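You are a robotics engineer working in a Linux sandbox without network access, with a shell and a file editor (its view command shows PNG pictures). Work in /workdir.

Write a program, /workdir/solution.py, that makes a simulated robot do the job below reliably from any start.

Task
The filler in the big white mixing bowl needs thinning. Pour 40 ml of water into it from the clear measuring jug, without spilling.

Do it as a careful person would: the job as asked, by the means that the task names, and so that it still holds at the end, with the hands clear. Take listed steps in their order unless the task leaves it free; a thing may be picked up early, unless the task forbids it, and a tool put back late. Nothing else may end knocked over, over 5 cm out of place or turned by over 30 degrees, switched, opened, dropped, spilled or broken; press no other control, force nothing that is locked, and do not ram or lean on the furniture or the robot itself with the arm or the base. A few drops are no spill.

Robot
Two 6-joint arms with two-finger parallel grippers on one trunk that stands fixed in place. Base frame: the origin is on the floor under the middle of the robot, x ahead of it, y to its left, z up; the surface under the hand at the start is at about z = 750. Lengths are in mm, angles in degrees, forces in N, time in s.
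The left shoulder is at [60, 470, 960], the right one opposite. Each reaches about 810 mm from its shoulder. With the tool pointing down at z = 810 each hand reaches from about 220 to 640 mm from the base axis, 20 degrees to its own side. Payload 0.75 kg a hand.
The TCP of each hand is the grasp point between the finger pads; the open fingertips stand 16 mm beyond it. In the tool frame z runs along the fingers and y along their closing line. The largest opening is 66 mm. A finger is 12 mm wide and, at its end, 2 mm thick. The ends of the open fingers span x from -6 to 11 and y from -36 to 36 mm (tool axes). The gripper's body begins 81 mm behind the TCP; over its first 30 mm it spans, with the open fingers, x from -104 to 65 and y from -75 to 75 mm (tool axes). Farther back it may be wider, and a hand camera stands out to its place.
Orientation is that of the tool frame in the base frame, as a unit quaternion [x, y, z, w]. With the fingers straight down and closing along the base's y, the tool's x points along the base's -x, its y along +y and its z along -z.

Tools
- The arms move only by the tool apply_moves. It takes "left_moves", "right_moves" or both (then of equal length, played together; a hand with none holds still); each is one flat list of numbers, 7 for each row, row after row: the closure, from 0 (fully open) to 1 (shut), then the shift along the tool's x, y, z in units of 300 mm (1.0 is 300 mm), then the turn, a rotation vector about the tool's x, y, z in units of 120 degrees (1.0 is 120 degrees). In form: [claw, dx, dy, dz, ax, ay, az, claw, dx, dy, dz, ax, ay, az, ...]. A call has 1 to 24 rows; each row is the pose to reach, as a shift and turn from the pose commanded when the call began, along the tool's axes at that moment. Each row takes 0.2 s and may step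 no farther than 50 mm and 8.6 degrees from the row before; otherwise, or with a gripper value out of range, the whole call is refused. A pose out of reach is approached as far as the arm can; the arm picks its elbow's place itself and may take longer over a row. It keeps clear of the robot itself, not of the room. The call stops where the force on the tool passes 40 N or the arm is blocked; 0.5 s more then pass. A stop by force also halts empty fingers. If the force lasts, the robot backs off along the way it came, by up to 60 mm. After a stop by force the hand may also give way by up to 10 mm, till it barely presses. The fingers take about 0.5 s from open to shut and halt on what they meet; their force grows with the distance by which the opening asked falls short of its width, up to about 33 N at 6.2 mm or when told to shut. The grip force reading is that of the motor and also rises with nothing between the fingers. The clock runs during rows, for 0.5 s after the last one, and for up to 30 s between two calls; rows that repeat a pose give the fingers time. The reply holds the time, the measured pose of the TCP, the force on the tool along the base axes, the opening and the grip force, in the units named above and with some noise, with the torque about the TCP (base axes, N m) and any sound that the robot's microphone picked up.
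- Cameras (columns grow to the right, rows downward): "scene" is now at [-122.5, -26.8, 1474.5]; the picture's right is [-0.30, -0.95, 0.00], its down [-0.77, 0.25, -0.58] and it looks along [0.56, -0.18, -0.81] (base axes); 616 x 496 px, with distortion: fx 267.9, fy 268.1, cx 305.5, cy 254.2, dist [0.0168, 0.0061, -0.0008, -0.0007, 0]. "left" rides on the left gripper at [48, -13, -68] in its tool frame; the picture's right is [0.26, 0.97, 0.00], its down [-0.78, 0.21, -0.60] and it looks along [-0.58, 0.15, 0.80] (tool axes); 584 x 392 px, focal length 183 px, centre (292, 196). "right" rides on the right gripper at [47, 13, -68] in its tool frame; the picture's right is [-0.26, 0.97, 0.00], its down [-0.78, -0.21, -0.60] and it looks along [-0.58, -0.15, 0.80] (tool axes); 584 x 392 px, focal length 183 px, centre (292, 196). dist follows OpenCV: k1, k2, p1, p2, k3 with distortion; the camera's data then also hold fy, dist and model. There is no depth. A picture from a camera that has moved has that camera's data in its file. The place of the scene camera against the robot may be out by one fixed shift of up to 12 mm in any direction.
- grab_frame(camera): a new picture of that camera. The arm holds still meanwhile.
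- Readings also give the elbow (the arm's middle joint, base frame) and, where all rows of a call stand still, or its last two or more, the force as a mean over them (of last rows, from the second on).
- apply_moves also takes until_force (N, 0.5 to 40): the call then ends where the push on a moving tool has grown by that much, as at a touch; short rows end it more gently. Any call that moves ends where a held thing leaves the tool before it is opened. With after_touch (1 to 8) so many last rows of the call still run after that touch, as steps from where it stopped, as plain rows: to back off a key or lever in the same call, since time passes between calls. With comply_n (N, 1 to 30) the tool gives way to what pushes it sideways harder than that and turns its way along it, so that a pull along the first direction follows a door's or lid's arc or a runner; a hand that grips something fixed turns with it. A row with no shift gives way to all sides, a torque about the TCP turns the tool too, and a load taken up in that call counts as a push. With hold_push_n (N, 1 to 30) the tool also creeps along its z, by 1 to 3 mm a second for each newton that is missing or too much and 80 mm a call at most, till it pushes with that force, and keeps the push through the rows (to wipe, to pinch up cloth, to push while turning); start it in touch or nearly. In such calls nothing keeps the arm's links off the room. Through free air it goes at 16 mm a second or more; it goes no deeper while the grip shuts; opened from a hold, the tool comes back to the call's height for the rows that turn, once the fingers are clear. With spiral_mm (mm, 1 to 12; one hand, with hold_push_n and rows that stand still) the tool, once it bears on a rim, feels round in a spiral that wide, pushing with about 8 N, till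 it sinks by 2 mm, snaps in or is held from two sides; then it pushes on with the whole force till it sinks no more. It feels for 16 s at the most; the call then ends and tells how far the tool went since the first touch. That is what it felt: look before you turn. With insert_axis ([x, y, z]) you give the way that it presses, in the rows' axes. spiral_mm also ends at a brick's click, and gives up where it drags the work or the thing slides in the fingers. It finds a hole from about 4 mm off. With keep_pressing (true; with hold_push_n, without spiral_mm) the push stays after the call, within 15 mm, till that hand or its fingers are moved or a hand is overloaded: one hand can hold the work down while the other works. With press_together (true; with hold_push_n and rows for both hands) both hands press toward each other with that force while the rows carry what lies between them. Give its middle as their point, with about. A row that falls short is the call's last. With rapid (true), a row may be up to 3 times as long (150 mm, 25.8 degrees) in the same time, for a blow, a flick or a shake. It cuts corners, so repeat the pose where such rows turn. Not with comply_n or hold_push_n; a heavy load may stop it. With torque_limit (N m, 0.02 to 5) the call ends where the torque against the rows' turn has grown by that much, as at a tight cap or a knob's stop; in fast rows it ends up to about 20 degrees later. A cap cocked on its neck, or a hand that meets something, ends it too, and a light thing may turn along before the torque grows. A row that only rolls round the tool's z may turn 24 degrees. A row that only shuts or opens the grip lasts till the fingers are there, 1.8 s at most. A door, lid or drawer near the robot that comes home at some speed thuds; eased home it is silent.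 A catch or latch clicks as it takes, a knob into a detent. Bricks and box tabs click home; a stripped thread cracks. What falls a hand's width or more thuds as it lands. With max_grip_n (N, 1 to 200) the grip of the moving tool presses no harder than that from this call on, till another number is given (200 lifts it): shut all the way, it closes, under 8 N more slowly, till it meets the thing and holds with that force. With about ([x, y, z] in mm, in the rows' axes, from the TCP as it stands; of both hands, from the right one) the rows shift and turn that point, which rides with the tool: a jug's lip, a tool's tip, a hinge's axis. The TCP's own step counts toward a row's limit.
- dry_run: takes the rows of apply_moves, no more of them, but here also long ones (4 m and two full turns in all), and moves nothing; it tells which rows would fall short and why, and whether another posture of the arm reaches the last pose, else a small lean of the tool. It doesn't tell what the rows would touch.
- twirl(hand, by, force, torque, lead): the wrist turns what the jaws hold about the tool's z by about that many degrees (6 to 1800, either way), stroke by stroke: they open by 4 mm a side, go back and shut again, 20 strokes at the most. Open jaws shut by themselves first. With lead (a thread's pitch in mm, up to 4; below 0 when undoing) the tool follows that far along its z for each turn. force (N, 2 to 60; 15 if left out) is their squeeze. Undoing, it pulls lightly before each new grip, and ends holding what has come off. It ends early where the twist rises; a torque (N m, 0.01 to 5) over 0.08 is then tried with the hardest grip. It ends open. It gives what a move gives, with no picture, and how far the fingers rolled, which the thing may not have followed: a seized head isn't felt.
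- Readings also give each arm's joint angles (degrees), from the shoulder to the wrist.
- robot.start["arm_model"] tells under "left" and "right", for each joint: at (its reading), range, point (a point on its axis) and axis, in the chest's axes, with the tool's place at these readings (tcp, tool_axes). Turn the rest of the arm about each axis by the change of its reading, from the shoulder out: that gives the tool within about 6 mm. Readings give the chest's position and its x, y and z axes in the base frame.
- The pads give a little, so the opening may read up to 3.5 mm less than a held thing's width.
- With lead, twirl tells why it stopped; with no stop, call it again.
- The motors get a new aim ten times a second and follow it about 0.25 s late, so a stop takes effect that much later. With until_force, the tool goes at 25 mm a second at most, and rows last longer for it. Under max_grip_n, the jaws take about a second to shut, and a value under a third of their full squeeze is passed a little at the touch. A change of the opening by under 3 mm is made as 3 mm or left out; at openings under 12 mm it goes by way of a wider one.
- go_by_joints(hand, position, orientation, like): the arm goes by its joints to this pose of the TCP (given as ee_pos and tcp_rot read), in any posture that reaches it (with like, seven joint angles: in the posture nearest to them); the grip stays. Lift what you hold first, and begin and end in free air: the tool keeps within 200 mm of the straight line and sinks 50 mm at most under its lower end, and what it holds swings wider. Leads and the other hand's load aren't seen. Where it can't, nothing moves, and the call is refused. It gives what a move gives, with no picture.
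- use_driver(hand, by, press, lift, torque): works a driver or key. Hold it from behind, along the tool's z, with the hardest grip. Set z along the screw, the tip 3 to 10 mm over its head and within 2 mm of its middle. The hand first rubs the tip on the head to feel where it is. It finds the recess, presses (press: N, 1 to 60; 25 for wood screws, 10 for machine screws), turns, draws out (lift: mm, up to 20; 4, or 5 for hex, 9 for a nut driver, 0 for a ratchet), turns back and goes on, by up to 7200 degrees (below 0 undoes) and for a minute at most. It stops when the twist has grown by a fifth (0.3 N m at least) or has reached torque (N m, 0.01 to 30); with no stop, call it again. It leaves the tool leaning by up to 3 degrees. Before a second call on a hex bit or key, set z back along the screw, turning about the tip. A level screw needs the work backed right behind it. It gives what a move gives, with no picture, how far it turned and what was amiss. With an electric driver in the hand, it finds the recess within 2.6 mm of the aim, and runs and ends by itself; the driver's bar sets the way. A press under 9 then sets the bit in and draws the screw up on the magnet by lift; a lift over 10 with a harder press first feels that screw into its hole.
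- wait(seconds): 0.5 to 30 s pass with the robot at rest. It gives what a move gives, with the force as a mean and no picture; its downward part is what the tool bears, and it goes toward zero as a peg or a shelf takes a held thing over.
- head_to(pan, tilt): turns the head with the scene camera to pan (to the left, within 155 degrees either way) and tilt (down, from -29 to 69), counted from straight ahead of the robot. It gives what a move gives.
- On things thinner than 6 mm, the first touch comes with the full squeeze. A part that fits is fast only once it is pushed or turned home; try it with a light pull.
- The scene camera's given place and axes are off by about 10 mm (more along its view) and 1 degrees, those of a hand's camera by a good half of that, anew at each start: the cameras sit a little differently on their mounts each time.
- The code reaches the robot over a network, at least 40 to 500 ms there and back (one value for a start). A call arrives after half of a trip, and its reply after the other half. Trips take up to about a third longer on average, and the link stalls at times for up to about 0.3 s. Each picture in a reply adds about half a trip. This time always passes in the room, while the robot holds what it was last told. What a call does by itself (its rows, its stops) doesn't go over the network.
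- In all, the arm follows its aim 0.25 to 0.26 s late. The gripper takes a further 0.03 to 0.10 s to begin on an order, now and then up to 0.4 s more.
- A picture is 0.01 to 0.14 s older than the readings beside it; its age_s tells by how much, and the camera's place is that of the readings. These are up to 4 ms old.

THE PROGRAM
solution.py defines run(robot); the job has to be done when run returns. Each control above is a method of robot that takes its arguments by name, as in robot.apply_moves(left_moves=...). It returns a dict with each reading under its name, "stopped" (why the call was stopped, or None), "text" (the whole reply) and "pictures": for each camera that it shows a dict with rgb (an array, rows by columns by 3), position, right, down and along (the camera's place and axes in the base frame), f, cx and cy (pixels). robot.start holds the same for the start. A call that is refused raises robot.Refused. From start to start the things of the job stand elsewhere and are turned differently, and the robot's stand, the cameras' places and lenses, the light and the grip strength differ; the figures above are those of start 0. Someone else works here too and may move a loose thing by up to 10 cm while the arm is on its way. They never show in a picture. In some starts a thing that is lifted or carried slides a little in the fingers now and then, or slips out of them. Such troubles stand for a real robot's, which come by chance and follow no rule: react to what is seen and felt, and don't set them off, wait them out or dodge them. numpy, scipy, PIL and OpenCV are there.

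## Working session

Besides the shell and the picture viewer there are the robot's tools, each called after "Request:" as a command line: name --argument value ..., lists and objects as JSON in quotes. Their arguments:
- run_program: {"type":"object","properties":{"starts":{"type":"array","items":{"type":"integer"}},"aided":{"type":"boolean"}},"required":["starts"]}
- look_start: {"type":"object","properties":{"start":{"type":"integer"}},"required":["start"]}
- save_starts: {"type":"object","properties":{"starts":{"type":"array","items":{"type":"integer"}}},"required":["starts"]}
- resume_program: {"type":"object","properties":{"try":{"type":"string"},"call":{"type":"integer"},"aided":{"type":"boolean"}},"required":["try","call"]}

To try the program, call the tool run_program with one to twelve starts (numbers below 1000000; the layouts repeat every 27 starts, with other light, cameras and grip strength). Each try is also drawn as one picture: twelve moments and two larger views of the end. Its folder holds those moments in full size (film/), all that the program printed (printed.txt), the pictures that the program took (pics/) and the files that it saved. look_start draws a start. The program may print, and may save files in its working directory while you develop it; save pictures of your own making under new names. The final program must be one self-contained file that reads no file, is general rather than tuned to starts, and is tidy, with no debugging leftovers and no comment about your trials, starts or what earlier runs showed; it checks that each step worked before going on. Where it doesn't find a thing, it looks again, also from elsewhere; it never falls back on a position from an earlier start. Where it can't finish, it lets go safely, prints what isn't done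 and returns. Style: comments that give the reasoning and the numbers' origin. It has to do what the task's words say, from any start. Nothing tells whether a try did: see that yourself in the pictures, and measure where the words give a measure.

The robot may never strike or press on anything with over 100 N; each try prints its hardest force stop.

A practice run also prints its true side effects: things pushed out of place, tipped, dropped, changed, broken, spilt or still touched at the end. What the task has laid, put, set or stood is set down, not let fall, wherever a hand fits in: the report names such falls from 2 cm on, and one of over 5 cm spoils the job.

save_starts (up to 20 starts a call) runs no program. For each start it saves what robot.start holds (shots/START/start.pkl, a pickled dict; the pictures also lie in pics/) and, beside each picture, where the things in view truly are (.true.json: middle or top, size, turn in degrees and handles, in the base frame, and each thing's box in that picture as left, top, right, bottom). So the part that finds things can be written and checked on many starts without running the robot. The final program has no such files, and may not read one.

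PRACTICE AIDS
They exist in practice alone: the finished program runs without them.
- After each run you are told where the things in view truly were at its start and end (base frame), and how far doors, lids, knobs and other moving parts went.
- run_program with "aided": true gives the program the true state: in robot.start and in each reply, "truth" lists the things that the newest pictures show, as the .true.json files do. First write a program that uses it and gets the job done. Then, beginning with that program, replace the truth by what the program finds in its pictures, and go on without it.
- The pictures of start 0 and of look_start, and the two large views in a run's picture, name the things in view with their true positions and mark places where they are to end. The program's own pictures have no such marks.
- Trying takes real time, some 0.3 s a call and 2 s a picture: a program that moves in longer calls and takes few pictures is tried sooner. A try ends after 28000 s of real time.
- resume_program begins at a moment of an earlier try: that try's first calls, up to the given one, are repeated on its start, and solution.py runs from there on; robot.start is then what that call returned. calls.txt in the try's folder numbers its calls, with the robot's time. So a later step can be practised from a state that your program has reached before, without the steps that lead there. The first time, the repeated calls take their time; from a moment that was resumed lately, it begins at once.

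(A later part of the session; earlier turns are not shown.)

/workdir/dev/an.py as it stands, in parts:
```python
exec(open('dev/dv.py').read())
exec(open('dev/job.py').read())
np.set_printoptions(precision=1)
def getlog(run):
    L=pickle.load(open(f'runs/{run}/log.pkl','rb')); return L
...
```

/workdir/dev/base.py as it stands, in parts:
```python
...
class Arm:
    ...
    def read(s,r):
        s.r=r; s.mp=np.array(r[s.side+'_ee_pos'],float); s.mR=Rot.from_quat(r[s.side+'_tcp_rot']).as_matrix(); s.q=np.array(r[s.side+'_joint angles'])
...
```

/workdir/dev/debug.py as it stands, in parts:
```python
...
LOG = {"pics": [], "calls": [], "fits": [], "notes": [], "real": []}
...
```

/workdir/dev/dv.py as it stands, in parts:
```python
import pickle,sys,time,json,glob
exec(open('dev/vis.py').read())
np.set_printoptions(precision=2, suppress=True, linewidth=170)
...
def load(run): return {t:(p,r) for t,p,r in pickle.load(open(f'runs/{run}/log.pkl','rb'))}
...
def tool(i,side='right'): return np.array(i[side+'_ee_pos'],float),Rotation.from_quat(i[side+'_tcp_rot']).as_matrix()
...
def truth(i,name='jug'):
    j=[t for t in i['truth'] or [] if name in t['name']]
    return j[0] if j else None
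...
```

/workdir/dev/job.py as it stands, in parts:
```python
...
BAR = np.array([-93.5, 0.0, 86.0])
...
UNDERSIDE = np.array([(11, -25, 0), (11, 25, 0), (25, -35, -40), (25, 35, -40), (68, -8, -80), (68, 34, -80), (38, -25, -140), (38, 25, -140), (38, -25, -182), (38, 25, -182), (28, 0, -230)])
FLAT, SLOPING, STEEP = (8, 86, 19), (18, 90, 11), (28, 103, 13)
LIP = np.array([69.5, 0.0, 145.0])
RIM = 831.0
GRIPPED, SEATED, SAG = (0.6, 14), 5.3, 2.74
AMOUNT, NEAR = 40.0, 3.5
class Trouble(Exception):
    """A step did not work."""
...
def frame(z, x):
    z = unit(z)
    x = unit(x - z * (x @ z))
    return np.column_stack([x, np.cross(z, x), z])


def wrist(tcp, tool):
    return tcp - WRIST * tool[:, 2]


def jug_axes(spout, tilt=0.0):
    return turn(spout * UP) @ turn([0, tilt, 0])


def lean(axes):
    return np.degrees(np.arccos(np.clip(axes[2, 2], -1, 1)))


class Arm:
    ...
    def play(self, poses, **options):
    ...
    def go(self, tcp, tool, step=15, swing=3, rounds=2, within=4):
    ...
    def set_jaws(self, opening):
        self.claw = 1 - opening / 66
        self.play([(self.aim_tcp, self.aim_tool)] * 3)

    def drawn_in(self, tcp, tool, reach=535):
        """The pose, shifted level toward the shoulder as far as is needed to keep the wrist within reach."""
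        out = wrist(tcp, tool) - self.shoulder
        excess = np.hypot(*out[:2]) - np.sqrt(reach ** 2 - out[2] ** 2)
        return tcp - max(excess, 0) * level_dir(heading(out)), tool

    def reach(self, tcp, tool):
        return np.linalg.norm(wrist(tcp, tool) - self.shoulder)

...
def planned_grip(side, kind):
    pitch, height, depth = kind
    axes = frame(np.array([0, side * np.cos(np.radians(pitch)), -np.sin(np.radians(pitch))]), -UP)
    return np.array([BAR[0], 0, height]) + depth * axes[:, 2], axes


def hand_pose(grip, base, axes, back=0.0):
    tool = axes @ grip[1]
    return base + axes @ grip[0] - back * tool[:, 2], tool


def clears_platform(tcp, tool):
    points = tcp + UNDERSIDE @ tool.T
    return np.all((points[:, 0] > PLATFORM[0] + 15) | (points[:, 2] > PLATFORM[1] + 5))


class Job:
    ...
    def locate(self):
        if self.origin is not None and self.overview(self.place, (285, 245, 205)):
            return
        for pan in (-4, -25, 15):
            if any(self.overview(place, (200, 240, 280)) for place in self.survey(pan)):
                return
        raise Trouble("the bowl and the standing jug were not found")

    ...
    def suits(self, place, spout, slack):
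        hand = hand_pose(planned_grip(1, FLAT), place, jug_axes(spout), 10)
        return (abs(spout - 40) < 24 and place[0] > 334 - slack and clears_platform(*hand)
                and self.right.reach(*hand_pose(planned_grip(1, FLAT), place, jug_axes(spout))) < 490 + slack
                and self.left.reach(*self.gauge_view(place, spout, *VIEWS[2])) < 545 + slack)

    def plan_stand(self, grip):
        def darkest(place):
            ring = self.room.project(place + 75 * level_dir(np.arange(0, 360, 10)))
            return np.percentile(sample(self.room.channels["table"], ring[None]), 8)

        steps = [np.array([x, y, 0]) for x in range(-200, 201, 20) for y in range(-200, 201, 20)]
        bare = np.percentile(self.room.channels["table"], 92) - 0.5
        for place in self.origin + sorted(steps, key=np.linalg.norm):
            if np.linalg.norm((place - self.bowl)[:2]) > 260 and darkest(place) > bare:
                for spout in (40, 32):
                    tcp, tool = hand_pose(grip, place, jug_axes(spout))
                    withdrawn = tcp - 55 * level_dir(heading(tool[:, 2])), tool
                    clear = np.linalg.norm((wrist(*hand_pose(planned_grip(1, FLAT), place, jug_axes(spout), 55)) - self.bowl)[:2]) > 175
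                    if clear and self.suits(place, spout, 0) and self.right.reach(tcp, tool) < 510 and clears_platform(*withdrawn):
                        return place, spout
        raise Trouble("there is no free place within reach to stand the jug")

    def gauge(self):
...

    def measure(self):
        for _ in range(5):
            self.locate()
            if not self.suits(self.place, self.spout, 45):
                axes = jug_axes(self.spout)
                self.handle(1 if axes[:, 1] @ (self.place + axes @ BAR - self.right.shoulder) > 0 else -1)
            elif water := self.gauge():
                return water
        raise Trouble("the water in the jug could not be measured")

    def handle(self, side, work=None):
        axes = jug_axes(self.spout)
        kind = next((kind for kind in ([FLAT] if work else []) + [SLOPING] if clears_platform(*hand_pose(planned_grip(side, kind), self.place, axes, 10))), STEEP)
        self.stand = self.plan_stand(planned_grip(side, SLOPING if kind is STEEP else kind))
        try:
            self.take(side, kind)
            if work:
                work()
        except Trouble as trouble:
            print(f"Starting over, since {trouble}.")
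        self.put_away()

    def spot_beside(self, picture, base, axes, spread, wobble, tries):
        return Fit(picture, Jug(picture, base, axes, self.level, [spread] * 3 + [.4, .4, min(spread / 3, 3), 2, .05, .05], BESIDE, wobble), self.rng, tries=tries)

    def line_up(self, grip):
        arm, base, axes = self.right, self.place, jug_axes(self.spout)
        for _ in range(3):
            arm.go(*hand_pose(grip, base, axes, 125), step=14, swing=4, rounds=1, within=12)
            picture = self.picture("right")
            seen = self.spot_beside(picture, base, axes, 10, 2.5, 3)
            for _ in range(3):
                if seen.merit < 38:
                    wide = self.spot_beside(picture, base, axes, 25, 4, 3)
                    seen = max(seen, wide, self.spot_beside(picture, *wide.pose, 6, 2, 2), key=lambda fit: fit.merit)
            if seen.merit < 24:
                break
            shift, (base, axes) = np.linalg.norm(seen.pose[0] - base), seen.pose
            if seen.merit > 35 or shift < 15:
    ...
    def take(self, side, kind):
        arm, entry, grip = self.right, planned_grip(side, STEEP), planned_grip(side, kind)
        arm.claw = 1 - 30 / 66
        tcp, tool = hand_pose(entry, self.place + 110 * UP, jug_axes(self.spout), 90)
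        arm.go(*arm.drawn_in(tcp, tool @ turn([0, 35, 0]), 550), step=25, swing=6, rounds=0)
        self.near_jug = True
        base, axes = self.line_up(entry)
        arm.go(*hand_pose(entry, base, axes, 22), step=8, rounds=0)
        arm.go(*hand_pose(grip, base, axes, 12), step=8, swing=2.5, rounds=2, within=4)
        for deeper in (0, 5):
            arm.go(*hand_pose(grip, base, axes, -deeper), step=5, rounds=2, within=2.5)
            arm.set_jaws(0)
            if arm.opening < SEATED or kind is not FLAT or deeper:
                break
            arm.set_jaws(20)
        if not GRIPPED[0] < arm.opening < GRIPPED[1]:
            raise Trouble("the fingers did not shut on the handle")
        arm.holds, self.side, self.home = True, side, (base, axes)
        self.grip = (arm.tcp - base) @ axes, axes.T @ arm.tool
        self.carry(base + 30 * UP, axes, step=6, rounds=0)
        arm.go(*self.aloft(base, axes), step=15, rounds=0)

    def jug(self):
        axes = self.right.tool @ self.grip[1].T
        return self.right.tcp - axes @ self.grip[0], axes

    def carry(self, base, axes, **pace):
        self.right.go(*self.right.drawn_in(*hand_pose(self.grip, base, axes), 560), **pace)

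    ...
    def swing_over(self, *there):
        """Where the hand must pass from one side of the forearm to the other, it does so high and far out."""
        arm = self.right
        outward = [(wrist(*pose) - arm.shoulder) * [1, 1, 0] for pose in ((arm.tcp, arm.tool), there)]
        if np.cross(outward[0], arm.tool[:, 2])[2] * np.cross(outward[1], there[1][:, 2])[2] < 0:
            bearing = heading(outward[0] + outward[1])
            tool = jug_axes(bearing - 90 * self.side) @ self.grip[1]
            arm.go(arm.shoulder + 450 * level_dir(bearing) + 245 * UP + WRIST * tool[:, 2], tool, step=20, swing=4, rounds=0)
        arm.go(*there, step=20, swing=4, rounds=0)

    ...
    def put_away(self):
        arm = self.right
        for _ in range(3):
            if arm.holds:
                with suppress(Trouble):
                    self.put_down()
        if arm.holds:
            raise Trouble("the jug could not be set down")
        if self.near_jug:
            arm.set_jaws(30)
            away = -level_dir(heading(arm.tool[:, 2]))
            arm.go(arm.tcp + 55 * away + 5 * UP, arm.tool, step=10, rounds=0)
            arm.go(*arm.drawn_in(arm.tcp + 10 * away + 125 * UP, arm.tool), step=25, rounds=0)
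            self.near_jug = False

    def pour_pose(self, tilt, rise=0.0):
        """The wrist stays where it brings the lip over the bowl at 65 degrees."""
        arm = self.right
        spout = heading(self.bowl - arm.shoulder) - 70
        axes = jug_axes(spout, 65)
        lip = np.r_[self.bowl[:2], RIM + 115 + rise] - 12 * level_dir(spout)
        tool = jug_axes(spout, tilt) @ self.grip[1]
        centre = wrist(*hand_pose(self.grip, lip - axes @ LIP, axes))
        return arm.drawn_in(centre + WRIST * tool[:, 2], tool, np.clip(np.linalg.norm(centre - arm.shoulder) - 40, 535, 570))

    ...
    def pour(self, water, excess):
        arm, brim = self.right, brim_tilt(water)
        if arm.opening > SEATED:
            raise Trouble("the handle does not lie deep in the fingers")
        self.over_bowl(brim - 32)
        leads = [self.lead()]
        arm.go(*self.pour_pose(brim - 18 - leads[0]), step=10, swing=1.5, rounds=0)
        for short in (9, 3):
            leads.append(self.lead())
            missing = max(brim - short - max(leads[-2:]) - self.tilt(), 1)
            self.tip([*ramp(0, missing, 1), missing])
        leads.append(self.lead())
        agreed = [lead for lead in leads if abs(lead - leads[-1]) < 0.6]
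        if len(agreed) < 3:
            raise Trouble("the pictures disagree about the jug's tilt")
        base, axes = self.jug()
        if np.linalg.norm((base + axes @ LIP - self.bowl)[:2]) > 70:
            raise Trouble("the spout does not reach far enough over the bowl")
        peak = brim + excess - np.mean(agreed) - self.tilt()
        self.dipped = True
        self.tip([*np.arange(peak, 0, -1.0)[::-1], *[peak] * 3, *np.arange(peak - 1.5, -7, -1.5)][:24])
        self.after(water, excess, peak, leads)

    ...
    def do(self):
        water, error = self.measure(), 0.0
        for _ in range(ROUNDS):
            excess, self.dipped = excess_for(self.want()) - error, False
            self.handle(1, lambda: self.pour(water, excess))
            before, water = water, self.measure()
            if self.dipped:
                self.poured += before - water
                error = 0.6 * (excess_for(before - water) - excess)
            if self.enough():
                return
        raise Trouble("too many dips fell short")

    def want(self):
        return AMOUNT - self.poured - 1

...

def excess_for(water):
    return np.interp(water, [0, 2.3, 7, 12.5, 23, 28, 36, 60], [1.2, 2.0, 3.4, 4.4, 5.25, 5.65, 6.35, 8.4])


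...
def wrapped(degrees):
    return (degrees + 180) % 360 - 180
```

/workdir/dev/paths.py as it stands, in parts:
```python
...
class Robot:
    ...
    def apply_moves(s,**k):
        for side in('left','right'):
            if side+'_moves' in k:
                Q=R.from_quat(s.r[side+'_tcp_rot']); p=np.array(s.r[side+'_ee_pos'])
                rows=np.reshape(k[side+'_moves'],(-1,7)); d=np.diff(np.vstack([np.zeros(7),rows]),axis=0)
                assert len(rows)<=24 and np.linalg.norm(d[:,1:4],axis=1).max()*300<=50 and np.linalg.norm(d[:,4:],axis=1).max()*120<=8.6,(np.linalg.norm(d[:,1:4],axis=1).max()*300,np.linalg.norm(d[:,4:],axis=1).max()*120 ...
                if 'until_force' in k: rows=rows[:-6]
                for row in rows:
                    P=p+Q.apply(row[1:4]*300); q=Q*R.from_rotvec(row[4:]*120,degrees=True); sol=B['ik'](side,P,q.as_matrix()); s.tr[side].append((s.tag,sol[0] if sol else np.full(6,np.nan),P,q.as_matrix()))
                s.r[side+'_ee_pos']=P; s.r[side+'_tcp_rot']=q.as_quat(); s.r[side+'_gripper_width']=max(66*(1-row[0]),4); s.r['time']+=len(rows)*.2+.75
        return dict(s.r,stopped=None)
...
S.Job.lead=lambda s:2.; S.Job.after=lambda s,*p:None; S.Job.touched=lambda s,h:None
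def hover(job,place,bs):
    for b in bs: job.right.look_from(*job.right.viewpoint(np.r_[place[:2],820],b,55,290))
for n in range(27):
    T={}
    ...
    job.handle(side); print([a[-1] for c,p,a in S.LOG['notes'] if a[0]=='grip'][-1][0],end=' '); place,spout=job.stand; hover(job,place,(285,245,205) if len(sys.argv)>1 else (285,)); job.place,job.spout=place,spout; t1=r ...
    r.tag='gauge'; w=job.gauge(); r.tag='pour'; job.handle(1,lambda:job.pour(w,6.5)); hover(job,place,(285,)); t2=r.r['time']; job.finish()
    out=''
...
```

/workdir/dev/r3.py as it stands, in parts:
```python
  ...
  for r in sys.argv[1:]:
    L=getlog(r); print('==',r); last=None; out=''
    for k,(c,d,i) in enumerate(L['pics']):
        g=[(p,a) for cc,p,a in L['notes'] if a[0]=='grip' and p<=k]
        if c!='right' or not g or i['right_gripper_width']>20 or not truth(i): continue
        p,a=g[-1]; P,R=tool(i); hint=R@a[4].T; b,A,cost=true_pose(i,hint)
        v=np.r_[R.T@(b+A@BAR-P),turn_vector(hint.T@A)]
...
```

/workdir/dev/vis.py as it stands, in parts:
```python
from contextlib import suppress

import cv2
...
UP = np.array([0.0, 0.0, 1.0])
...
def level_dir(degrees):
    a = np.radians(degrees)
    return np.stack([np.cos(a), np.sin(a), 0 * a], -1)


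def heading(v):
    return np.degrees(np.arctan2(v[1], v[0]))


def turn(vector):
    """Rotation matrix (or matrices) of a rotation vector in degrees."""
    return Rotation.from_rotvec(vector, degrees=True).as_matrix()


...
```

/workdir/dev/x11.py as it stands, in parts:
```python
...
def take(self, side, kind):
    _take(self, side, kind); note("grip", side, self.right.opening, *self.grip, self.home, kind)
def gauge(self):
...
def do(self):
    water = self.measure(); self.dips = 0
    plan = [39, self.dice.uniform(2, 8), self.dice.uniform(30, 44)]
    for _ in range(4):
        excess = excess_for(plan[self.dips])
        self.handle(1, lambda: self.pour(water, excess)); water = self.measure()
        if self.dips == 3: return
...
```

```bash
cd /workdir && cp dev/job.py dev/job_039.py && python - <<'EOF'
s=open('dev/job.py').read()
def rep(a,b):
    global s
    assert s.count(a)==1,a
    s=s.replace(a,b)
rep("FLAT, SLOPING, STEEP = (8, 86, 19), (18, 90, 11), (28, 103, 13)",
'''Hold = namedtuple("Hold", "pitch yaw height depth opening")
ENTRY, SLOPING, FLAT = Hold(28, 0, 103, 13, 30), Hold(18, 12, 90, 30, 4.0), Hold(8, 12, 86, 34, 2.7)
SQUEEZE = 21''')
rep('''    pitch, height, depth = kind
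    axes = frame(np.array([0, side * np.cos(np.radians(pitch)), -np.sin(np.radians(pitch))]), -UP)
    return np.array([BAR[0], 0, height]) + depth * axes[:, 2], axes
''','''    axes = frame(jug_axes(side * (90 - kind.yaw), kind.pitch)[:, 0], -UP)
    return np.array([BAR[0], 0, kind.height]) + kind.depth * axes[:, 2], axes
''')
rep('''        self.play([(self.aim_tcp, self.aim_tool)] * 3)''','''        self.play([(self.aim_tcp, self.aim_tool)] * 3, max_grip_n=SQUEEZE)''')
rep("withdrawn = tcp - 55 * level_dir","withdrawn = tcp - 70 * level_dir")
rep("jug_axes(spout), 55)) - self.bowl)[:2]) > 175","jug_axes(spout), 70)) - self.bowl)[:2]) > 175")
rep('''        axes = jug_axes(self.spout)
        kind = next((kind for kind in ([FLAT] if work else []) + [SLOPING] if clears_platform(*hand_pose(planned_grip(side, kind), self.place, axes, 10))), STEEP)
        self.stand = self.plan_stand(planned_grip(side, SLOPING if kind is STEEP else kind))
''','''        kind = FLAT if work else SLOPING
        if not clears_platform(*hand_pose(planned_grip(side, kind), self.place, jug_axes(self.spout), 10)):
            kind = kind._replace(pitch=ENTRY.pitch, height=ENTRY.height)
        self.stand = self.plan_stand(planned_grip(side, kind))
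''')
rep("planned_grip(side, STEEP), planned_grip(side, kind)","planned_grip(side, ENTRY), planned_grip(side, kind)")
a=s.index("        arm.go(*hand_pose(grip, base, axes, 12), step=8"); b=s.index("        self.carry(base + 30 * UP")
s=s[:a]+'''        arm.go(*hand_pose(planned_grip(side, ENTRY._replace(yaw=kind.yaw)), base, axes), step=8, rounds=0)
        arm.go(*hand_pose(grip, base, axes, 10), step=8, swing=2.5, rounds=2, within=4)
        for deeper in (5, 11, 17):
            arm.set_jaws(16)
            arm.go(*hand_pose(grip, base, axes, -deeper), step=5, rounds=2, within=2.5)
            arm.set_jaws(0)
            if arm.opening < kind.opening:
                break
        if not GRIPPED[0] < arm.opening < GRIPPED[1]:
            raise Trouble("the fingers did not shut on the handle")
        base = arm.tcp - axes @ grip[0]
        arm.holds, self.side, self.home, self.grip = True, side, (base, axes), (grip[0], axes.T @ arm.tool)
'''+s[b:]
rep('''            tool = jug_axes(bearing - 90 * self.side) @ self.grip[1]
''','''            tool = jug_axes(bearing - heading(self.grip[1][:, 2])) @ self.grip[1]
''')
rep('''            arm.set_jaws(30)
            away = -level_dir(heading(arm.tool[:, 2]))
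            arm.go(arm.tcp + 55 * away + 5 * UP, arm.tool, step=10, rounds=0)
''','''            away = -level_dir(heading(arm.tool[:, 2]))
            for opening, distance in ((16, 20), (30, 50)):
                arm.set_jaws(opening)
                arm.go(arm.tcp + distance * (away + 0.1 * UP), arm.tool, step=10, rounds=0)
''')
rep("GRIPPED, SEATED, SAG = (0.6, 14), 5.3, 2.74","GRIPPED, SEATED, SAG = (0.3, 14), 4.0, 2.4")
open('dev/job.py','w').write(s)
s=open('dev/vis.py').read()
s=s.replace("from contextlib import suppress\n","from collections import namedtuple\nfrom contextlib import suppress\n")
open('dev/vis.py','w').write(s)
EOF
sed -i 's/max(66\*(1-row\[0\]),4)/max(66*(1-row[0]),2)/' dev/paths.py
cat dev/vis.py dev/job.py dev/debug.py dev/x11.py > solution.py; python dev/paths.py; python - <<'EOF'
exec(open('dev/an.py').read())
for r in range(400,408):
    L=getlog(f'039_start{r}'); lv=[a[1] for c,p,a in L['notes'] if a[0]=='level']; out=''
    for n,(c,p,a) in enumerate([x for x in L['notes'] if x[2][0]=='dip']):
        g=[b for cc,pp,b in L['notes'] if b[0]=='grip' and pp<=p][-1]; d=[]
        for k,lead in zip(range(p-4,p),a[4]):
            i=L['pics'][k][2]; P,R=tool(i); d.append(truth(i)['tilt']-lean(R@g[4].T)-lead)
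        out+=f' | w{a[5]} err {np.mean(d):.2f} ex {a[2]:.2f} V{lv[n]:.0f} got {lv[n]-lv[n+1]:.1f}'
    print(r,out)
EOF
```

```text
18 0 1 0 [327. -62.] [347. -62.] 40 clr 30 12  turn 64<j4<121 j5<90 12<j6<95 j7<158 gauge 96<j4<112 j5<67 19<j6<95 j7<103 pour 67<j4<120 j5<106 7<j6<100 j7<162 61 94
18 1 1 0 [314. -41.] [354. -41.] 40 clr 30 12  turn 73<j4<117 j5<91 12<j6<106 j7<155 gauge 99<j4<115 j5<69 20<j6<95 j7<106 pour 72<j4<116 j5<120 5<j6<100 j7<159 60 95
400  | w2.0 err -0.41 ex 6.61 V202 got 28.6 | w3.1 err -0.19 ex 1.99 V173 got 0.3 | w3.1 err 0.26 ex 6.35 V173 got 26.7
401  | w2.8 err 0.07 ex 6.61 V217 got 40.6 | w1.6 err 0.09 ex 2.94 V176 got 4.9 | w1.6 err -0.07 ex 5.86 V172 got 21.7
402  | w4.1 err 0.03 ex 6.61 V230 got 41.5 | w2.6 err -0.20 ex 3.24 V188 got 6.2 | w2.9 err 0.30 ex 5.85 V182 got 22.0
403  | w4.2 err 0.49 ex 6.61 V187 got 33.5 | w4.6 err 0.38 ex 2.02 V153 got 0.2 | w4.2 err 0.46 ex 6.99 V153 got 27.2
404  | w2.0 err -0.30 ex 6.61 V211 got 29.9 | w1.4 err -0.49 ex 3.10 V181 got 0.3 | w3.2 err 0.08 ex 6.36 V181 got 28.7
405  | w2.3 err 0.29 ex 6.61 V240 got 36.4 | w3.2 err 0.08 ex 3.35 V204 got 12.6 | w2.9 err 0.36 ex 6.28 V191 got 36.1
406  | w3.9 err 0.50 ex 6.61 V246 got 43.5 | w3.4 err 0.31 ex 3.10 V203 got 6.8 | w3.8 err 0.16 ex 6.22 V196 got 32.7
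407  | w3.9 err -0.14 ex 6.61 V216 got 38.5 | w3.6 err -0.17 ex 3.34 V177 got 2.3 | w3.9 err -0.13 ex 6.93 V175 got 31.2Traceback (most recent call last):
  File "/workdir/dev/paths.py", line 37, in <module>
    job.handle(side); print([a[-1] for c,p,a in S.LOG['notes'] if a[0]=='grip'][-1][0],end=' '); place,spout=job.stand; hover(job,place,(285,245,205) if len(sys.argv)>1 else (285,)); job.place,job.spout=place,spout; t1=r.r['time']
    ~~~~~~~~~~^^^^^^
  File "/workdir/solution.py", line 725, in handle
    self.stand = self.plan_stand(planned_grip(side, kind))
                 ~~~~~~~~~~~~~~~^^^^^^^^^^^^^^^^^^^^^^^^^^
  File "/workdir/solution.py", line 999, in plan_stand
    stand = _stand(self, side); note("stand", *stand); return stand
  File "/workdir/solution.py", line 688, in plan_stand
    raise Trouble("there is no free place within reach to stand the jug")
solution.Trouble: there is no free place within reach to stand the jug
```

```bash
cd /workdir && python - <<'EOF'
s=open('dev/job.py').read()
def rep(a,b):
    global s
    assert s.count(a)==1,a
    s=s.replace(a,b)
rep("withdrawn = tcp - 70 * level_dir","withdrawn = tcp - 35 * level_dir")
rep('''            away = -level_dir(heading(arm.tool[:, 2]))
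            for opening, distance in ((16, 20), (30, 50)):
                arm.set_jaws(opening)
                arm.go(arm.tcp + distance * (away + 0.1 * UP), arm.tool, step=10, rounds=0)
''','''            bearing = heading(arm.tool[:, 2])
            away, steep = -level_dir(bearing), frame(jug_axes(bearing, ENTRY.pitch)[:, 0], -UP)
            arm.set_jaws(16)
            arm.go(arm.tcp + 15 * away + 3 * UP, arm.tool, step=6, rounds=0)
            arm.set_jaws(30)
            arm.go(arm.tcp + 55 * away + 22 * UP, steep, step=10, rounds=0)
''')
rep("heading(self.bowl - arm.shoulder) - 70","heading(self.bowl - arm.shoulder) - 58")
rep("*np.arange(peak - 1.5, -7, -1.5)][:24])","*np.arange(peak - 4, -9, -3)])")
rep("*[peak] * 3, *np","*[peak] * 4, *np")
rep('''def excess_for(water):
    return np.interp(water, [0, 2.3, 7, 12.5, 23, 28, 36, 60], [1.2, 2.0, 3.4, 4.4, 5.25, 5.65, 6.35, 8.4])
''','''def excess_for(share):
    return np.interp(share, [0, 0.02, 0.055, 0.11, 0.165, 0.28], [2.0, 3.1, 4.4, 5.6, 6.5, 8.4])
''')
rep("excess_for(self.want()) - error","excess_for(self.want() / water) - error")
rep("excess_for(before - water) - excess","excess_for(1 - water / before) - excess")
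open('dev/job.py','w').write(s)
EOF
sed -i 's/excess_for(plan\[self.dips\])/excess_for(plan[self.dips] \/ water)/; s/plan = \[39, .*/plan = [37, self.dice.uniform(3, 10), self.dice.uniform(25, 38)]/; s/note("grip", side, self.right.opening/NOISY and print("take", kind.pitch, self.right.opening, end=" "); note("grip", side, self.right.opening/' dev/x11.py
cat dev/vis.py dev/job.py dev/debug.py dev/x11.py > solution.py; python dev/paths.py
```

```text
18 0 1 0 [327. -62.] [347. -62.] 40 clr 30 12  turn 64<j4<121 j5<90 12<j6<95 j7<158 gauge 96<j4<112 j5<67 19<j6<95 j7<103 pour 67<j4<120 j5<100 20<j6<100 j7<162 61 93
18 1 1 0 [314. -41.] [354. -41.] 40 clr 30 12  turn 73<j4<117 j5<91 12<j6<106 j7<155 gauge 99<j4<115 j5<69 20<j6<95 j7<106 pour 74<j4<116 j5<101 19<j6<100 j7<159 61 94
18 2 -1 0 [308. -71.] [408. -31.] 40 clr 30 12  turn 56<j4<144 j5<143 36<j6<111 j7<173 gauge 90<j4<109 j5<63 26<j6<95 j7<105 pour 56<j4<121 j5<105 19<j6<100 j7<163 61 94Traceback (most recent call last):
  File "/workdir/dev/paths.py", line 37, in <module>
    job.handle(side); print([a[-1] for c,p,a in S.LOG['notes'] if a[0]=='grip'][-1][0],end=' '); place,spout=job.stand; hover(job,place,(285,245,205) if len(sys.argv)>1 else (285,)); job.place,job.spout=place,spout; t1=r.r['time']
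    ~~~~~~~~~~^^^^^^
  File "/workdir/solution.py", line 725, in handle
    self.stand = self.plan_stand(planned_grip(side, kind))
                 ~~~~~~~~~~~~~~~^^^^^^^^^^^^^^^^^^^^^^^^^^
  File "/workdir/solution.py", line 1001, in plan_stand
    stand = _stand(self, side); note("stand", *stand); return stand
  File "/workdir/solution.py", line 688, in plan_stand
    raise Trouble("there is no free place within reach to stand the jug")
solution.Trouble: there is no free place within reach to stand the jug
```

```bash
cd /workdir && sed -i 's/Hold(18, 12, 90, 30, 4.0)/Hold(18, 12, 95, 30, 4.0)/' dev/job.py && cat dev/vis.py dev/job.py dev/debug.py dev/x11.py > solution.py; python dev/paths.py | sed 's/gauge.*pour/pour/'; python - <<'EOF'
import pickle
s=pickle.load(open('/workdir/shots/0/start.pkl','rb')); m=s['arm_model']['right']
print([j['range'] for j in (m['joints'] if isinstance(m,dict) and 'joints' in m else m) if isinstance(j,dict)] or m)
EOF
```

```text
18 0 1 0 [327. -62.] [347. -62.] 40 clr 30 12  turn 64<j4<121 j5<90 12<j6<95 j7<157 pour 67<j4<120 j5<100 20<j6<100 j7<162 61 93
18 1 1 0 [314. -41.] [354. -41.] 40 clr 30 12  turn 73<j4<117 j5<91 12<j6<106 j7<154 pour 74<j4<116 j5<101 19<j6<100 j7<159 61 94
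18 2 -1 0 [308. -71.] [368. -71.] 40 clr 30 12  turn 73<j4<144 j5<143 36<j6<112 j7<172 pour 76<j4<121 j5<105 19<j6<100 j7<163 61 94
18 3 -1 0 [318. -48.] [358. -48.] 40 clr 30 12  turn 65<j4<144 j5<150 30<j6<115 j7<172 pour 74<j4<120 j5<102 19<j6<100 j7<162 62 94
18 4 1 0 [ 322. -170.] [ 342. -170.] 40 clr 30 12  turn 76<j4<140 j5<110 12<j6<100 j7<166 pour 83<j4<132 j5<105 19<j6<100 j7<171 59 94
18 5 -1 0 [324. -12.] [364. -32.] 40 clr 30 12  turn 63<j4<131 j5<135 38<j6<115 j7<164 pour 67<j4<114 j5<101 20<j6<100 j7<158 61 94
18 6 1 0 [ 327. -177.] [ 347. -177.] 40 clr 30 12  turn 76<j4<131 j5<98 12<j6<98 j7<166 pour 76<j4<131 j5<101 19<j6<100 j7<171 60 94
18 7 -1 0 [343.  88.] [363. -32.] 40 clr 30 12  turn 59<j4<104 j5<93 53<j6<115 j7<142 pour 67<j4<112 j5<104 20<j6<100 j7<154 61 94
18 8 1 0 [376. -20.] [376. -20.] 40 clr 30 14  turn 61<j4<110 j5<89 13<j6<95 j7<149 pour 63<j4<109 j5<99 21<j6<100 j7<154 60 94
18 9 -1 0 [318. -60.] [358. -60.] 40 clr 30 12  turn 70<j4<147 j5<154 29<j6<114 j7<173 pour 76<j4<122 j5<102 19<j6<100 j7<163 61 94
18 10 1 0 [312. -73.] [352. -73.] 40 clr 30 12  turn 75<j4<121 j5<89 12<j6<103 j7<157 pour 76<j4<120 j5<101 19<j6<100 j7<163 61 94
18 11 1 0 [380.   1.] [380.   1.] 40 clr 30 14  turn 57<j4<129 j5<146 28<j6<99 j7<165 pour 57<j4<105 j5<98 21<j6<100 j7<152 58 94
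18 12 -1 0 [330.   6.] [370. -34.] 40 clr 30 12  turn 63<j4<115 j5<103 53<j6<114 j7<150 pour 67<j4<111 j5<100 20<j6<100 j7<155 61 93
18 13 -1 0 [362. -68.] [362. -68.] 40 clr 30 12  turn 72<j4<142 j5<149 31<j6<113 j7<171 pour 69<j4<118 j5<100 20<j6<100 j7<161 61 95
18 14 -1 0 [306. -79.] [366. -79.] 40 clr 30 12  turn 76<j4<122 j5<99 13<j6<111 j7<149 pour 78<j4<122 j5<105 19<j6<100 j7<164 68 94
18 15 1 0 [ 424. -142.] [ 404. -142.] 40 clr 30 31  turn 65<j4<117 j5<86 13<j6<106 j7<156 pour 61<j4<116 j5<96 21<j6<100 j7<160 61 94
18 16 -1 0 [ 322. -104.] [ 362. -104.] 40 clr 30 12  turn 83<j4<152 j5<154 30<j6<110 j7<176 pour 82<j4<126 j5<105 19<j6<100 j7<167 60 94
18 17 1 0 [302.   1.] [342.   1.] 40 clr 30 12  turn nan<j4<nan j5<nan nan<j6<nan j7<nan pour 67<j4<113 j5<101 20<j6<100 j7<157 64 93
18 18 -1 0 [298. -80.] [358. -80.] 40 clr 30 12  turn 76<j4<135 j5<105 49<j6<112 j7<164 pour 76<j4<124 j5<101 19<j6<100 j7<165 61 94
18 19 1 0 [ 338. -187.] [ 338. -187.] 40 clr 30 12  turn 76<j4<134 j5<88 12<j6<103 j7<168 pour 83<j4<134 j5<105 19<j6<100 j7<173 60 94
18 20 -1 0 [341. -46.] [361. -46.] 40 clr 30 12  turn 64<j4<123 j5<103 52<j6<115 j7<156 pour 73<j4<120 j5<102 19<j6<100 j7<162 60 94
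18 21 1 0 [459.  70.] [439.  50.] 32 clr 30 16  turn 52<j4<102 j5<109 13<j6<96 j7<137 pour 52<j4<95 j5<102 21<j6<100 j7<143 59 93
18 22 1 0 [393. -92.] [393. -92.] 40 clr 30 14  turn 67<j4<114 j5<86 13<j6<102 j7<154 pour 67<j4<114 j5<97 21<j6<100 j7<158 61 94
18 23 -1 0 [ 396. -133.] [ 396. -133.] 40 clr 30 14  turn 78<j4<138 j5<131 43<j6<105 j7<169 pour 67<j4<117 j5<97 21<j6<100 j7<161 60 94
18 24 1 0 [ 374. -106.] [ 374. -106.] 40 clr 30 12  turn 73<j4<120 j5<87 13<j6<95 j7<157 pour 69<j4<120 j5<99 20<j6<100 j7<162 61 94
18 25 1 0 [ 392. -169.] [ 392. -169.] 40 clr 30 12  turn 76<j4<121 j5<86 13<j6<99 j7<159 pour 67<j4<121 j5<97 21<j6<100 j7<164 61 94
18 26 -1 0 [302.  50.] [362. -30.] 40 clr 30 12  turn 63<j4<112 j5<113 47<j6<115 j7<151 pour 67<j4<112 j5<103 20<j6<100 j7<154 62 93
{'at': [25.0, 8.02, 0.0, 84.79, -0.06, 87.73, 24.86], 'range': [[-175.0, 175.0], [-104.0, 70.0], [0.0, 0.0], [2.0, 178.0], [-175.0, 175.0], [-105.0, 126.0], [-175.0, 175.0]], 'point': [[60.0, -470.0, -48.1], [60.0, -470.0, 0.0], [60.0, -470.0, 0.0], [151.4, -427.4, 288.8], [332.4, -343.0, 279.0], [422.9, -300.8, 274.1], [422.1, -301.3, 169.4]], 'axis': [[0.0, 0.0, 1.0], [-0.4226, 0.9063, 0.0], [0.0, 0.0, 0.0], [-0.4226, 0.9063, 0.0], [0.9052, 0.4221, -0.0489], [-0.4226, 0.9063, -0.0011], [-0.008, -0.0049, -1.0]], 'slides': [False, False, False, False, False, False, False], 'tcp': [421.4, -301.8, 74.4], 'tool_axes': [[-1.0, -0.0017, 0.0072], [-0.0017, 1.0, -0.0049], [-0.0072, -0.0049, -1.0]]}
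```

```bash
cd /workdir && cat dev/base.py | head -40; cat > /tmp/p2.py <<'EOF'
src=open('dev/paths.py').read().replace("for n in range(27):","for n in (16,9,17,19):")
src+='''
    last=None
    for t in r.tr['right']:
        if (not np.abs(t[1][5])<164) and (last is None or np.linalg.norm(t[2]-last)>14): last=t[2]; print('   ',t[0],t[1].round(),t[2].round(),round(S.heading(t[3][:,2])),round(np.degrees(np.arcsin(-t[3][2,2]))))
'''
exec(src)
EOF
python /tmp/p2.py
```

```text
import numpy as np, cv2, pickle, time
from scipy.spatial.transform import Rotation as Rot
np.set_printoptions(precision=2, suppress=True, linewidth=160)
def unit(v):
    v=np.asarray(v,float); return v/np.linalg.norm(v)
def rot(axis,deg): return Rot.from_rotvec(unit(axis)*np.radians(deg)).as_matrix()
UP=np.array([0,0,1.])
def hd(deg): return np.array([np.cos(np.radians(deg)),np.sin(np.radians(deg)),0.])
def frame(z,x):
    z=unit(z); x=unit(np.asarray(x,float)-z*np.dot(x,z)); return np.column_stack([x,np.cross(z,x),z])
class Stop(Exception): pass
class Arm:
    def __init__(s,robot,side):
        s.robot=robot; s.side=side; s.read(robot.start); s.p,s.R=s.mp.copy(),s.mR.copy(); s.claw=0.
    def read(s,r):
        s.r=r; s.mp=np.array(r[s.side+'_ee_pos'],float); s.mR=Rot.from_quat(r[s.side+'_tcp_rot']).as_matrix(); s.q=np.array(r[s.side+'_joint angles'])
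    def rows(s,poses,**kw):
        out=[]
        for p,R,c in poses:
            out+= [c]+list(s.R.T@(p-s.p)/300)+list(np.degrees(Rot.from_matrix(s.R.T@R).as_rotvec())/120)
        r=s.robot.apply_moves(**{s.side+'_moves':[float(v) for v in out]},**kw)
        s.read(r); s.p,s.R,s.claw=poses[-1]
        if getattr(s,'verbose',0): print(len(poses),s.mp,'F',np.array(r[s.side+'_wrist_force']),'q',s.q[[0,1,3,4,5,6]],'e',s.mp-s.p)
        if r['stopped']:
            print('STOP',r['stopped'][:60]); s.p,s.R=s.mp.copy(),s.mR.copy(); raise Stop()
        return r
    def move(s,p=None,R=None,claw=None,step=30,turn=6,hold=0,**kw):
        p=s.p if p is None else np.array(p,float); R=s.R if R is None else R; claw=s.claw if claw is None else claw
        rv=Rot.from_matrix(s.R.T@R).as_rotvec()
        n=int(max(1,np.ceil(np.linalg.norm(p-s.p)/step),np.ceil(np.degrees(np.linalg.norm(rv))/turn)))
        poses=[(s.p+(p-s.p)*k/n,s.R@Rot.from_rotvec(rv*k/n).as_matrix(),claw) for k in range(1,n+1)]
        poses+=[poses[-1]]*hold
        for i in range(0,len(poses),24): r=s.rows(poses[i:i+24],**kw)
        return r
    def err(s):
        return s.mp-s.p, np.degrees(Rot.from_matrix(s.mR@s.R.T).as_rotvec())
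def ik(side,p,R):
    """both wrist solutions (j1,j2,j4,j5,j6,j7), or [] if out of reach"""
    sg=1 if side=='right' else -1
    w=p-199.8*R[:,2]-np.array([60,-470*sg,960.])
18 16 -1 0 [ 322. -104.] [ 362. -104.] 40 clr 30 12  turn 83<j4<152 j5<154 30<j6<110 j7<176 gauge 84<j4<108 j5<61 21<j6<95 j7<96 pour 82<j4<126 j5<105 19<j6<100 j7<167 60 94
    turn [  58.   17.  143. -136.   47.  165.] [ 351. -191.  852.] 23 28
    turn [  54.   21.  144. -151.   52.  172.] [ 362. -186.  844.] 29 25
    turn [  53.   29.  142. -154.   63.  176.] [ 374. -180.  836.] 29 18
    turn [  53.   26.  141. -154.   60.  174.] [ 378. -177.  849.] 29 18
    turn [  53.   22.  142. -153.   58.  172.] [ 378. -177.  864.] 29 18
    turn [  53.   16.  142. -151.   52.  169.] [ 378. -177.  891.] 29 18
    turn [  53.   10.  142. -148.   47.  165.] [ 378. -177.  919.] 29 18
    pour [  29.   38.  123.   89.   83. -164.] [ 254. -134.  850.] 118 7
    pour [  29.   41.  122.   89.   82. -166.] [ 254. -134.  835.] 118 7
    pour [  28.   38.  123.   88.   83. -164.] [ 258. -142.  849.] 118 7
18 9 -1 0 [318. -60.] [358. -60.] 40 clr 30 12  turn 70<j4<147 j5<154 29<j6<114 j7<173 gauge 95<j4<111 j5<66 20<j6<95 j7<103 pour 76<j4<122 j5<102 19<j6<100 j7<163 61 94
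    turn [  58.   21.  136. -144.   43.  165.] [ 359. -143.  849.] 31 28
    turn [  57.   29.  136. -153.   59.  173.] [ 367. -137.  839.] 33 18
    turn [  56.   31.  133. -154.   58.  173.] [ 379. -129.  834.] 33 18
    turn [  56.   28.  134. -153.   56.  172.] [ 379. -129.  849.] 33 18
    turn [  56.   25.  135. -152.   53.  170.] [ 379. -129.  864.] 33 18
    turn [  56.   19.  135. -150.   49.  167.] [ 379. -129.  891.] 33 18
18 17 1 0 [302.   1.] [342.   1.] 40 clr 30 12  turn nan<j4<nan j5<nan nan<j6<nan j7<nan gauge 99<j4<124 j5<76 20<j6<95 j7<112 pour 67<j4<113 j5<101 20<j6<100 j7<157 64 93
    turn [nan nan nan nan nan nan] [315.  91. 847.] -13 28
    turn [nan nan nan nan nan nan] [325.  89. 838.] -13 18
18 19 1 0 [ 338. -187.] [ 338. -187.] 40 clr 30 12  turn 76<j4<134 j5<88 12<j6<103 j7<168 gauge 65<j4<105 j5<50 24<j6<95 j7<82 pour 83<j4<134 j5<105 19<j6<100 j7<173 60 94
    turn [  16.   28.  133.   74.   77. -165.] [ 253. -222.  851.] 117 17
    turn [  16.   31.  133.   74.   76. -167.] [ 253. -222.  837.] 117 17
    turn [  14.   28.  133.   72.   78. -164.] [ 257. -231.  853.] 117 17
    pour [  14.   33.  131.   72.   79. -164.] [ 256. -228.  838.] 118 15
    pour [  16.   39.  130.   77.   84. -169.] [ 248. -213.  832.] 118 8
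    pour [  16.   36.  131.   77.   85. -167.] [ 248. -213.  847.] 118 8
    pour [  16.   33.  132.   77.   85. -165.] [ 248. -213.  863.] 118 8
    pour [  15.   28.  133.   76.   87. -165.] [ 250. -218.  886.] 118 7
    pour [  15.   32.  132.   76.   86. -167.] [ 250. -218.  869.] 118 7
    pour [  15.   35.  131.   76.   86. -170.] [ 250. -218.  854.] 118 7
    pour [  15.   38.  130.   76.   85. -172.] [ 250. -218.  840.] 118 7
    pour [  13.   35.  131.   74.   86. -169.] [ 255. -227.  854.] 118 7
    pour [  12.   31.  131.   72.   86. -166.] [ 259. -234.  867.] 118 9
```

```bash
cd /workdir && python - <<'EOF'
s=open('dev/job.py').read()
def rep(a,b):
    global s
    assert s.count(a)==1,a
    s=s.replace(a,b)
rep('''                and self.right.reach(*hand_pose(planned_grip(1, FLAT), place, jug_axes(spout))) < 490 + slack
''','''                and 365 - slack / 2 < self.right.reach(*hand) < 490 + slack
''')
a=s.index("    def measure(self):"); b=s.index("    def spot_beside(")
s=s[:a]+'''    def measure(self):
        for _ in range(8):
            self.locate()
            if not self.suits(self.place, self.spout, 45):
                self.rearrange()
            elif water := self.gauge():
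                return water
        raise Trouble("the water in the jug could not be measured")

    def rearrange(self):
        arm, axes = self.right, jug_axes(self.spout)
        side = 1 if axes[:, 1] @ (self.place + axes @ BAR - arm.shoulder) > 0 else -1
        tcp, tool = hand_pose(planned_grip(side, SLOPING), self.place, axes, 10)
        bend = wrapped(heading(wrist(tcp, tool) - arm.shoulder) - heading(tool[:, 2]))
        if not clears_platform(tcp, tool):
            self.handle(side, ENTRY, lambda: self.shuffle(25, 0))
        elif arm.reach(tcp, tool) > 575 or abs(bend) < 30:
            self.handle(side, ENTRY, lambda: self.shuffle(0, 25 * side))
        else:
            self.handle(side, SLOPING, self.lift)

    def handle(self, side, kind, *steps):
        if kind is not ENTRY:
            self.stand = self.plan_stand(planned_grip(side, kind))
        try:
            self.take(side, kind)
            for step in steps:
                step()
        except Trouble as trouble:
            print(f"Starting over, since {trouble}.")
        self.put_away()

    def shuffle(self, ahead, degrees):
        base, axes = self.home
        self.place = self.place + [ahead, 0, 0]
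        self.carry(base + [ahead, 0, 0], turn(degrees * UP) @ axes, step=6, swing=1.5, rounds=0)

'''+s[b:]
rep('''        arm.go(*hand_pose(planned_grip(side, ENTRY._replace(yaw=kind.yaw)), base, axes), step=8, rounds=0)
        arm.go(*hand_pose(grip, base, axes, 10), step=8, swing=2.5, rounds=2, within=4)
        for deeper in (5, 11, 17):
            arm.set_jaws(16)
            arm.go(*hand_pose(grip, base, axes, -deeper), step=5, rounds=2, within=2.5)
            arm.set_jaws(0)
            if arm.opening < kind.opening:
                break
''','''        arm.go(*hand_pose(planned_grip(side, ENTRY._replace(yaw=kind.yaw)), base, axes), step=8, rounds=1)
        if kind is ENTRY:
            arm.set_jaws(0)
        else:
            arm.go(*hand_pose(grip, base, axes, 10), step=8, swing=2.5, rounds=2, within=4)
            for deeper in (5, 11, 17):
                arm.set_jaws(16)
                arm.go(*hand_pose(grip, base, axes, -deeper), step=5, rounds=2, within=2.5)
                arm.set_jaws(0)
                if arm.opening < kind.opening:
                    break
''')
rep('''        arm.holds, self.side, self.home, self.grip = True, side, (base, axes), (grip[0], axes.T @ arm.tool)
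''','''        self.home, self.grip = (base, axes), (grip[0], axes.T @ arm.tool)

    def lift(self):
        arm, (base, axes) = self.right, self.home
        arm.holds = True
''')
rep("self.handle(1, lambda: self.pour(water, excess))","self.handle(1, FLAT, self.lift, lambda: self.pour(water, excess))")
rep("self.right.go(*self.right.drawn_in(*hand_pose(self.grip, base, axes), 560), **pace)","self.right.go(*self.right.drawn_in(*hand_pose(self.grip, base, axes), 580), **pace)")
open('dev/job.py','w').write(s)
s=open('dev/x11.py').read()
rep("self.handle(1, lambda: self.pour(water, excess))","self.handle(1, FLAT, self.lift, lambda: self.pour(water, excess))")
open('dev/x11.py','w').write(s)
s=open('dev/paths.py').read()
rep("job.handle(side); print([a[-1] for c,p,a in S.LOG['notes'] if a[0]=='grip'][-1][0],end=' ');","""sp0=job.spout; job.stand=None; seq=''
    while job.stand is None:
        job.rearrange(); seq+='s' if job.stand is None else 'L'
        if job.stand is None: job.spout=S.heading(job.jug()[1][:,0]) if 0 else job.spout+job.deg
    print(seq.ljust(3),round(sp0),end=' ')
    pass;""")
rep("job.handle(1,lambda:job.pour(w,6.5))","job.handle(1,S.FLAT,job.lift,lambda:job.pour(w,6.5))")
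rep("def hover(","_sh=S.Job.shuffle\ndef sh(s,a,d): _sh(s,a,d); s.deg=d\nS.Job.shuffle=sh\ndef hover(")
open('dev/paths.py','w').write(s)
EOF
cat dev/vis.py dev/job.py dev/debug.py dev/x11.py > solution.py; python dev/paths.py | sed 's/gauge.*pour/pour/'
```

```text
L   -85 0 1 0 [327. -62.] [347. -62.] 40 clr 30 12  turn 64<j4<121 j5<90 12<j6<95 j7<157 pour 67<j4<120 j5<100 20<j6<100 j7<162 61 93
L   -71 1 1 0 [314. -41.] [354. -41.] 40 clr 30 12  turn 73<j4<117 j5<91 12<j6<106 j7<154 pour 74<j4<116 j5<101 19<j6<100 j7<159 61 94
L   105 2 -1 0 [308. -71.] [368. -71.] 40 clr 30 12  turn 73<j4<144 j5<143 36<j6<112 j7<172 pour 76<j4<119 j5<105 19<j6<100 j7<161 61 94
sL  110 3 -1 0 [318. -48.] [358. -48.] 40 clr 30 12  turn 65<j4<144 j5<121 40<j6<115 j7<159 pour 74<j4<120 j5<102 19<j6<100 j7<162 87 94
L   -63 4 1 0 [ 322. -170.] [362. -90.] 40 clr 30 12  turn 76<j4<140 j5<110 12<j6<100 j7<158 pour 80<j4<120 j5<105 19<j6<100 j7<163 58 94
L   104 5 -1 0 [324. -12.] [364. -32.] 40 clr 30 12  turn 63<j4<131 j5<135 38<j6<115 j7<164 pour 67<j4<114 j5<101 20<j6<100 j7<158 61 94
L   -73 6 1 0 [ 327. -177.] [367. -97.] 40 clr 30 12  turn 76<j4<131 j5<98 12<j6<95 j7<157 pour 76<j4<120 j5<101 19<j6<100 j7<162 60 94
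L   84 7 -1 0 [343.  88.] [363. -32.] 40 clr 30 12  turn 59<j4<104 j5<93 53<j6<115 j7<142 pour 67<j4<112 j5<104 20<j6<100 j7<154 61 94
L   -73 8 1 0 [376. -20.] [376. -20.] 40 clr 30 14  turn 61<j4<110 j5<89 13<j6<95 j7<149 pour 63<j4<109 j5<99 21<j6<100 j7<154 60 94
sL  111 9 -1 0 [318. -60.] [358. -60.] 40 clr 30 12  turn 70<j4<147 j5<125 38<j6<114 j7<161 pour 76<j4<119 j5<102 19<j6<100 j7<162 86 94
L   -80 10 1 0 [312. -73.] [352. -73.] 40 clr 30 12  turn 75<j4<121 j5<89 12<j6<103 j7<157 pour 76<j4<120 j5<101 19<j6<100 j7<163 61 94
sL  4 11 1 0 [380.   1.] [380.   1.] 40 clr 30 14  turn 57<j4<129 j5<113 38<j6<99 j7<148 pour 57<j4<105 j5<98 21<j6<100 j7<152 82 94
L   86 12 -1 0 [330.   6.] [370. -34.] 40 clr 30 12  turn 63<j4<115 j5<103 53<j6<114 j7<150 pour 67<j4<111 j5<100 20<j6<100 j7<155 61 93
sL  104 13 -1 0 [362. -68.] [362. -68.] 40 clr 30 12  turn 72<j4<142 j5<119 40<j6<113 j7<157 pour 69<j4<118 j5<100 20<j6<100 j7<161 86 94
L   177 14 -1 0 [306. -79.] [366. -79.] 40 clr 30 12  turn 76<j4<122 j5<99 13<j6<111 j7<149 pour 78<j4<120 j5<105 19<j6<100 j7<162 68 94
L   -98 15 1 0 [ 424. -142.] [ 404. -142.] 40 clr 30 31  turn 65<j4<117 j5<86 13<j6<106 j7<156 pour 61<j4<116 j5<96 21<j6<100 j7<160 61 94
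sL  107 16 -1 0 [ 322. -104.] [362. -84.] 40 clr 30 12  turn 78<j4<152 j5<126 40<j6<111 j7<166 pour 79<j4<120 j5<105 19<j6<100 j7<162 85 94
ssL -91 17 1 0 [302.   1.] [342.   1.] 40 clr 30 12  turn 49<j4<114 j5<95 12<j6<100 j7<152 pour 67<j4<113 j5<101 20<j6<100 j7<157 111 93
L   84 18 -1 0 [298. -80.] [358. -80.] 40 clr 30 12  turn 76<j4<135 j5<105 49<j6<112 j7<164 pour 76<j4<119 j5<102 19<j6<100 j7<161 61 94
L   -87 19 1 0 [ 338. -187.] [ 378. -107.] 40 clr 30 12  turn 76<j4<122 j5<87 13<j6<103 j7<157 pour 79<j4<119 j5<105 19<j6<100 j7<162 61 94
L   81 20 -1 0 [341. -46.] [361. -46.] 40 clr 30 12  turn 64<j4<123 j5<103 52<j6<115 j7<156 pour 73<j4<120 j5<102 19<j6<100 j7<162 60 94
L   -45 21 1 0 [459.  70.] [439.  50.] 32 clr 30 16  turn 52<j4<102 j5<109 13<j6<96 j7<137 pour 52<j4<95 j5<102 21<j6<100 j7<143 59 93
L   -86 22 1 0 [393. -92.] [393. -92.] 40 clr 30 14  turn 67<j4<114 j5<86 13<j6<102 j7<154 pour 67<j4<114 j5<97 21<j6<100 j7<158 61 94
L   86 23 -1 0 [ 396. -133.] [ 396. -133.] 40 clr 30 14  turn 78<j4<138 j5<131 43<j6<105 j7<169 pour 67<j4<117 j5<97 21<j6<100 j7<161 60 94
L   -87 24 1 0 [ 374. -106.] [ 374. -106.] 40 clr 30 12  turn 73<j4<120 j5<87 13<j6<95 j7<157 pour 69<j4<120 j5<99 20<j6<100 j7<162 61 94
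L   -95 25 1 0 [ 392. -169.] [ 392. -169.] 40 clr 30 12  turn 76<j4<121 j5<86 13<j6<99 j7<159 pour 67<j4<121 j5<97 21<j6<100 j7<164 61 94
L   98 26 -1 0 [302.  50.] [362. -30.] 40 clr 30 12  turn 63<j4<112 j5<113 47<j6<115 j7<151 pour 67<j4<112 j5<103 20<j6<100 j7<154 62 93
```

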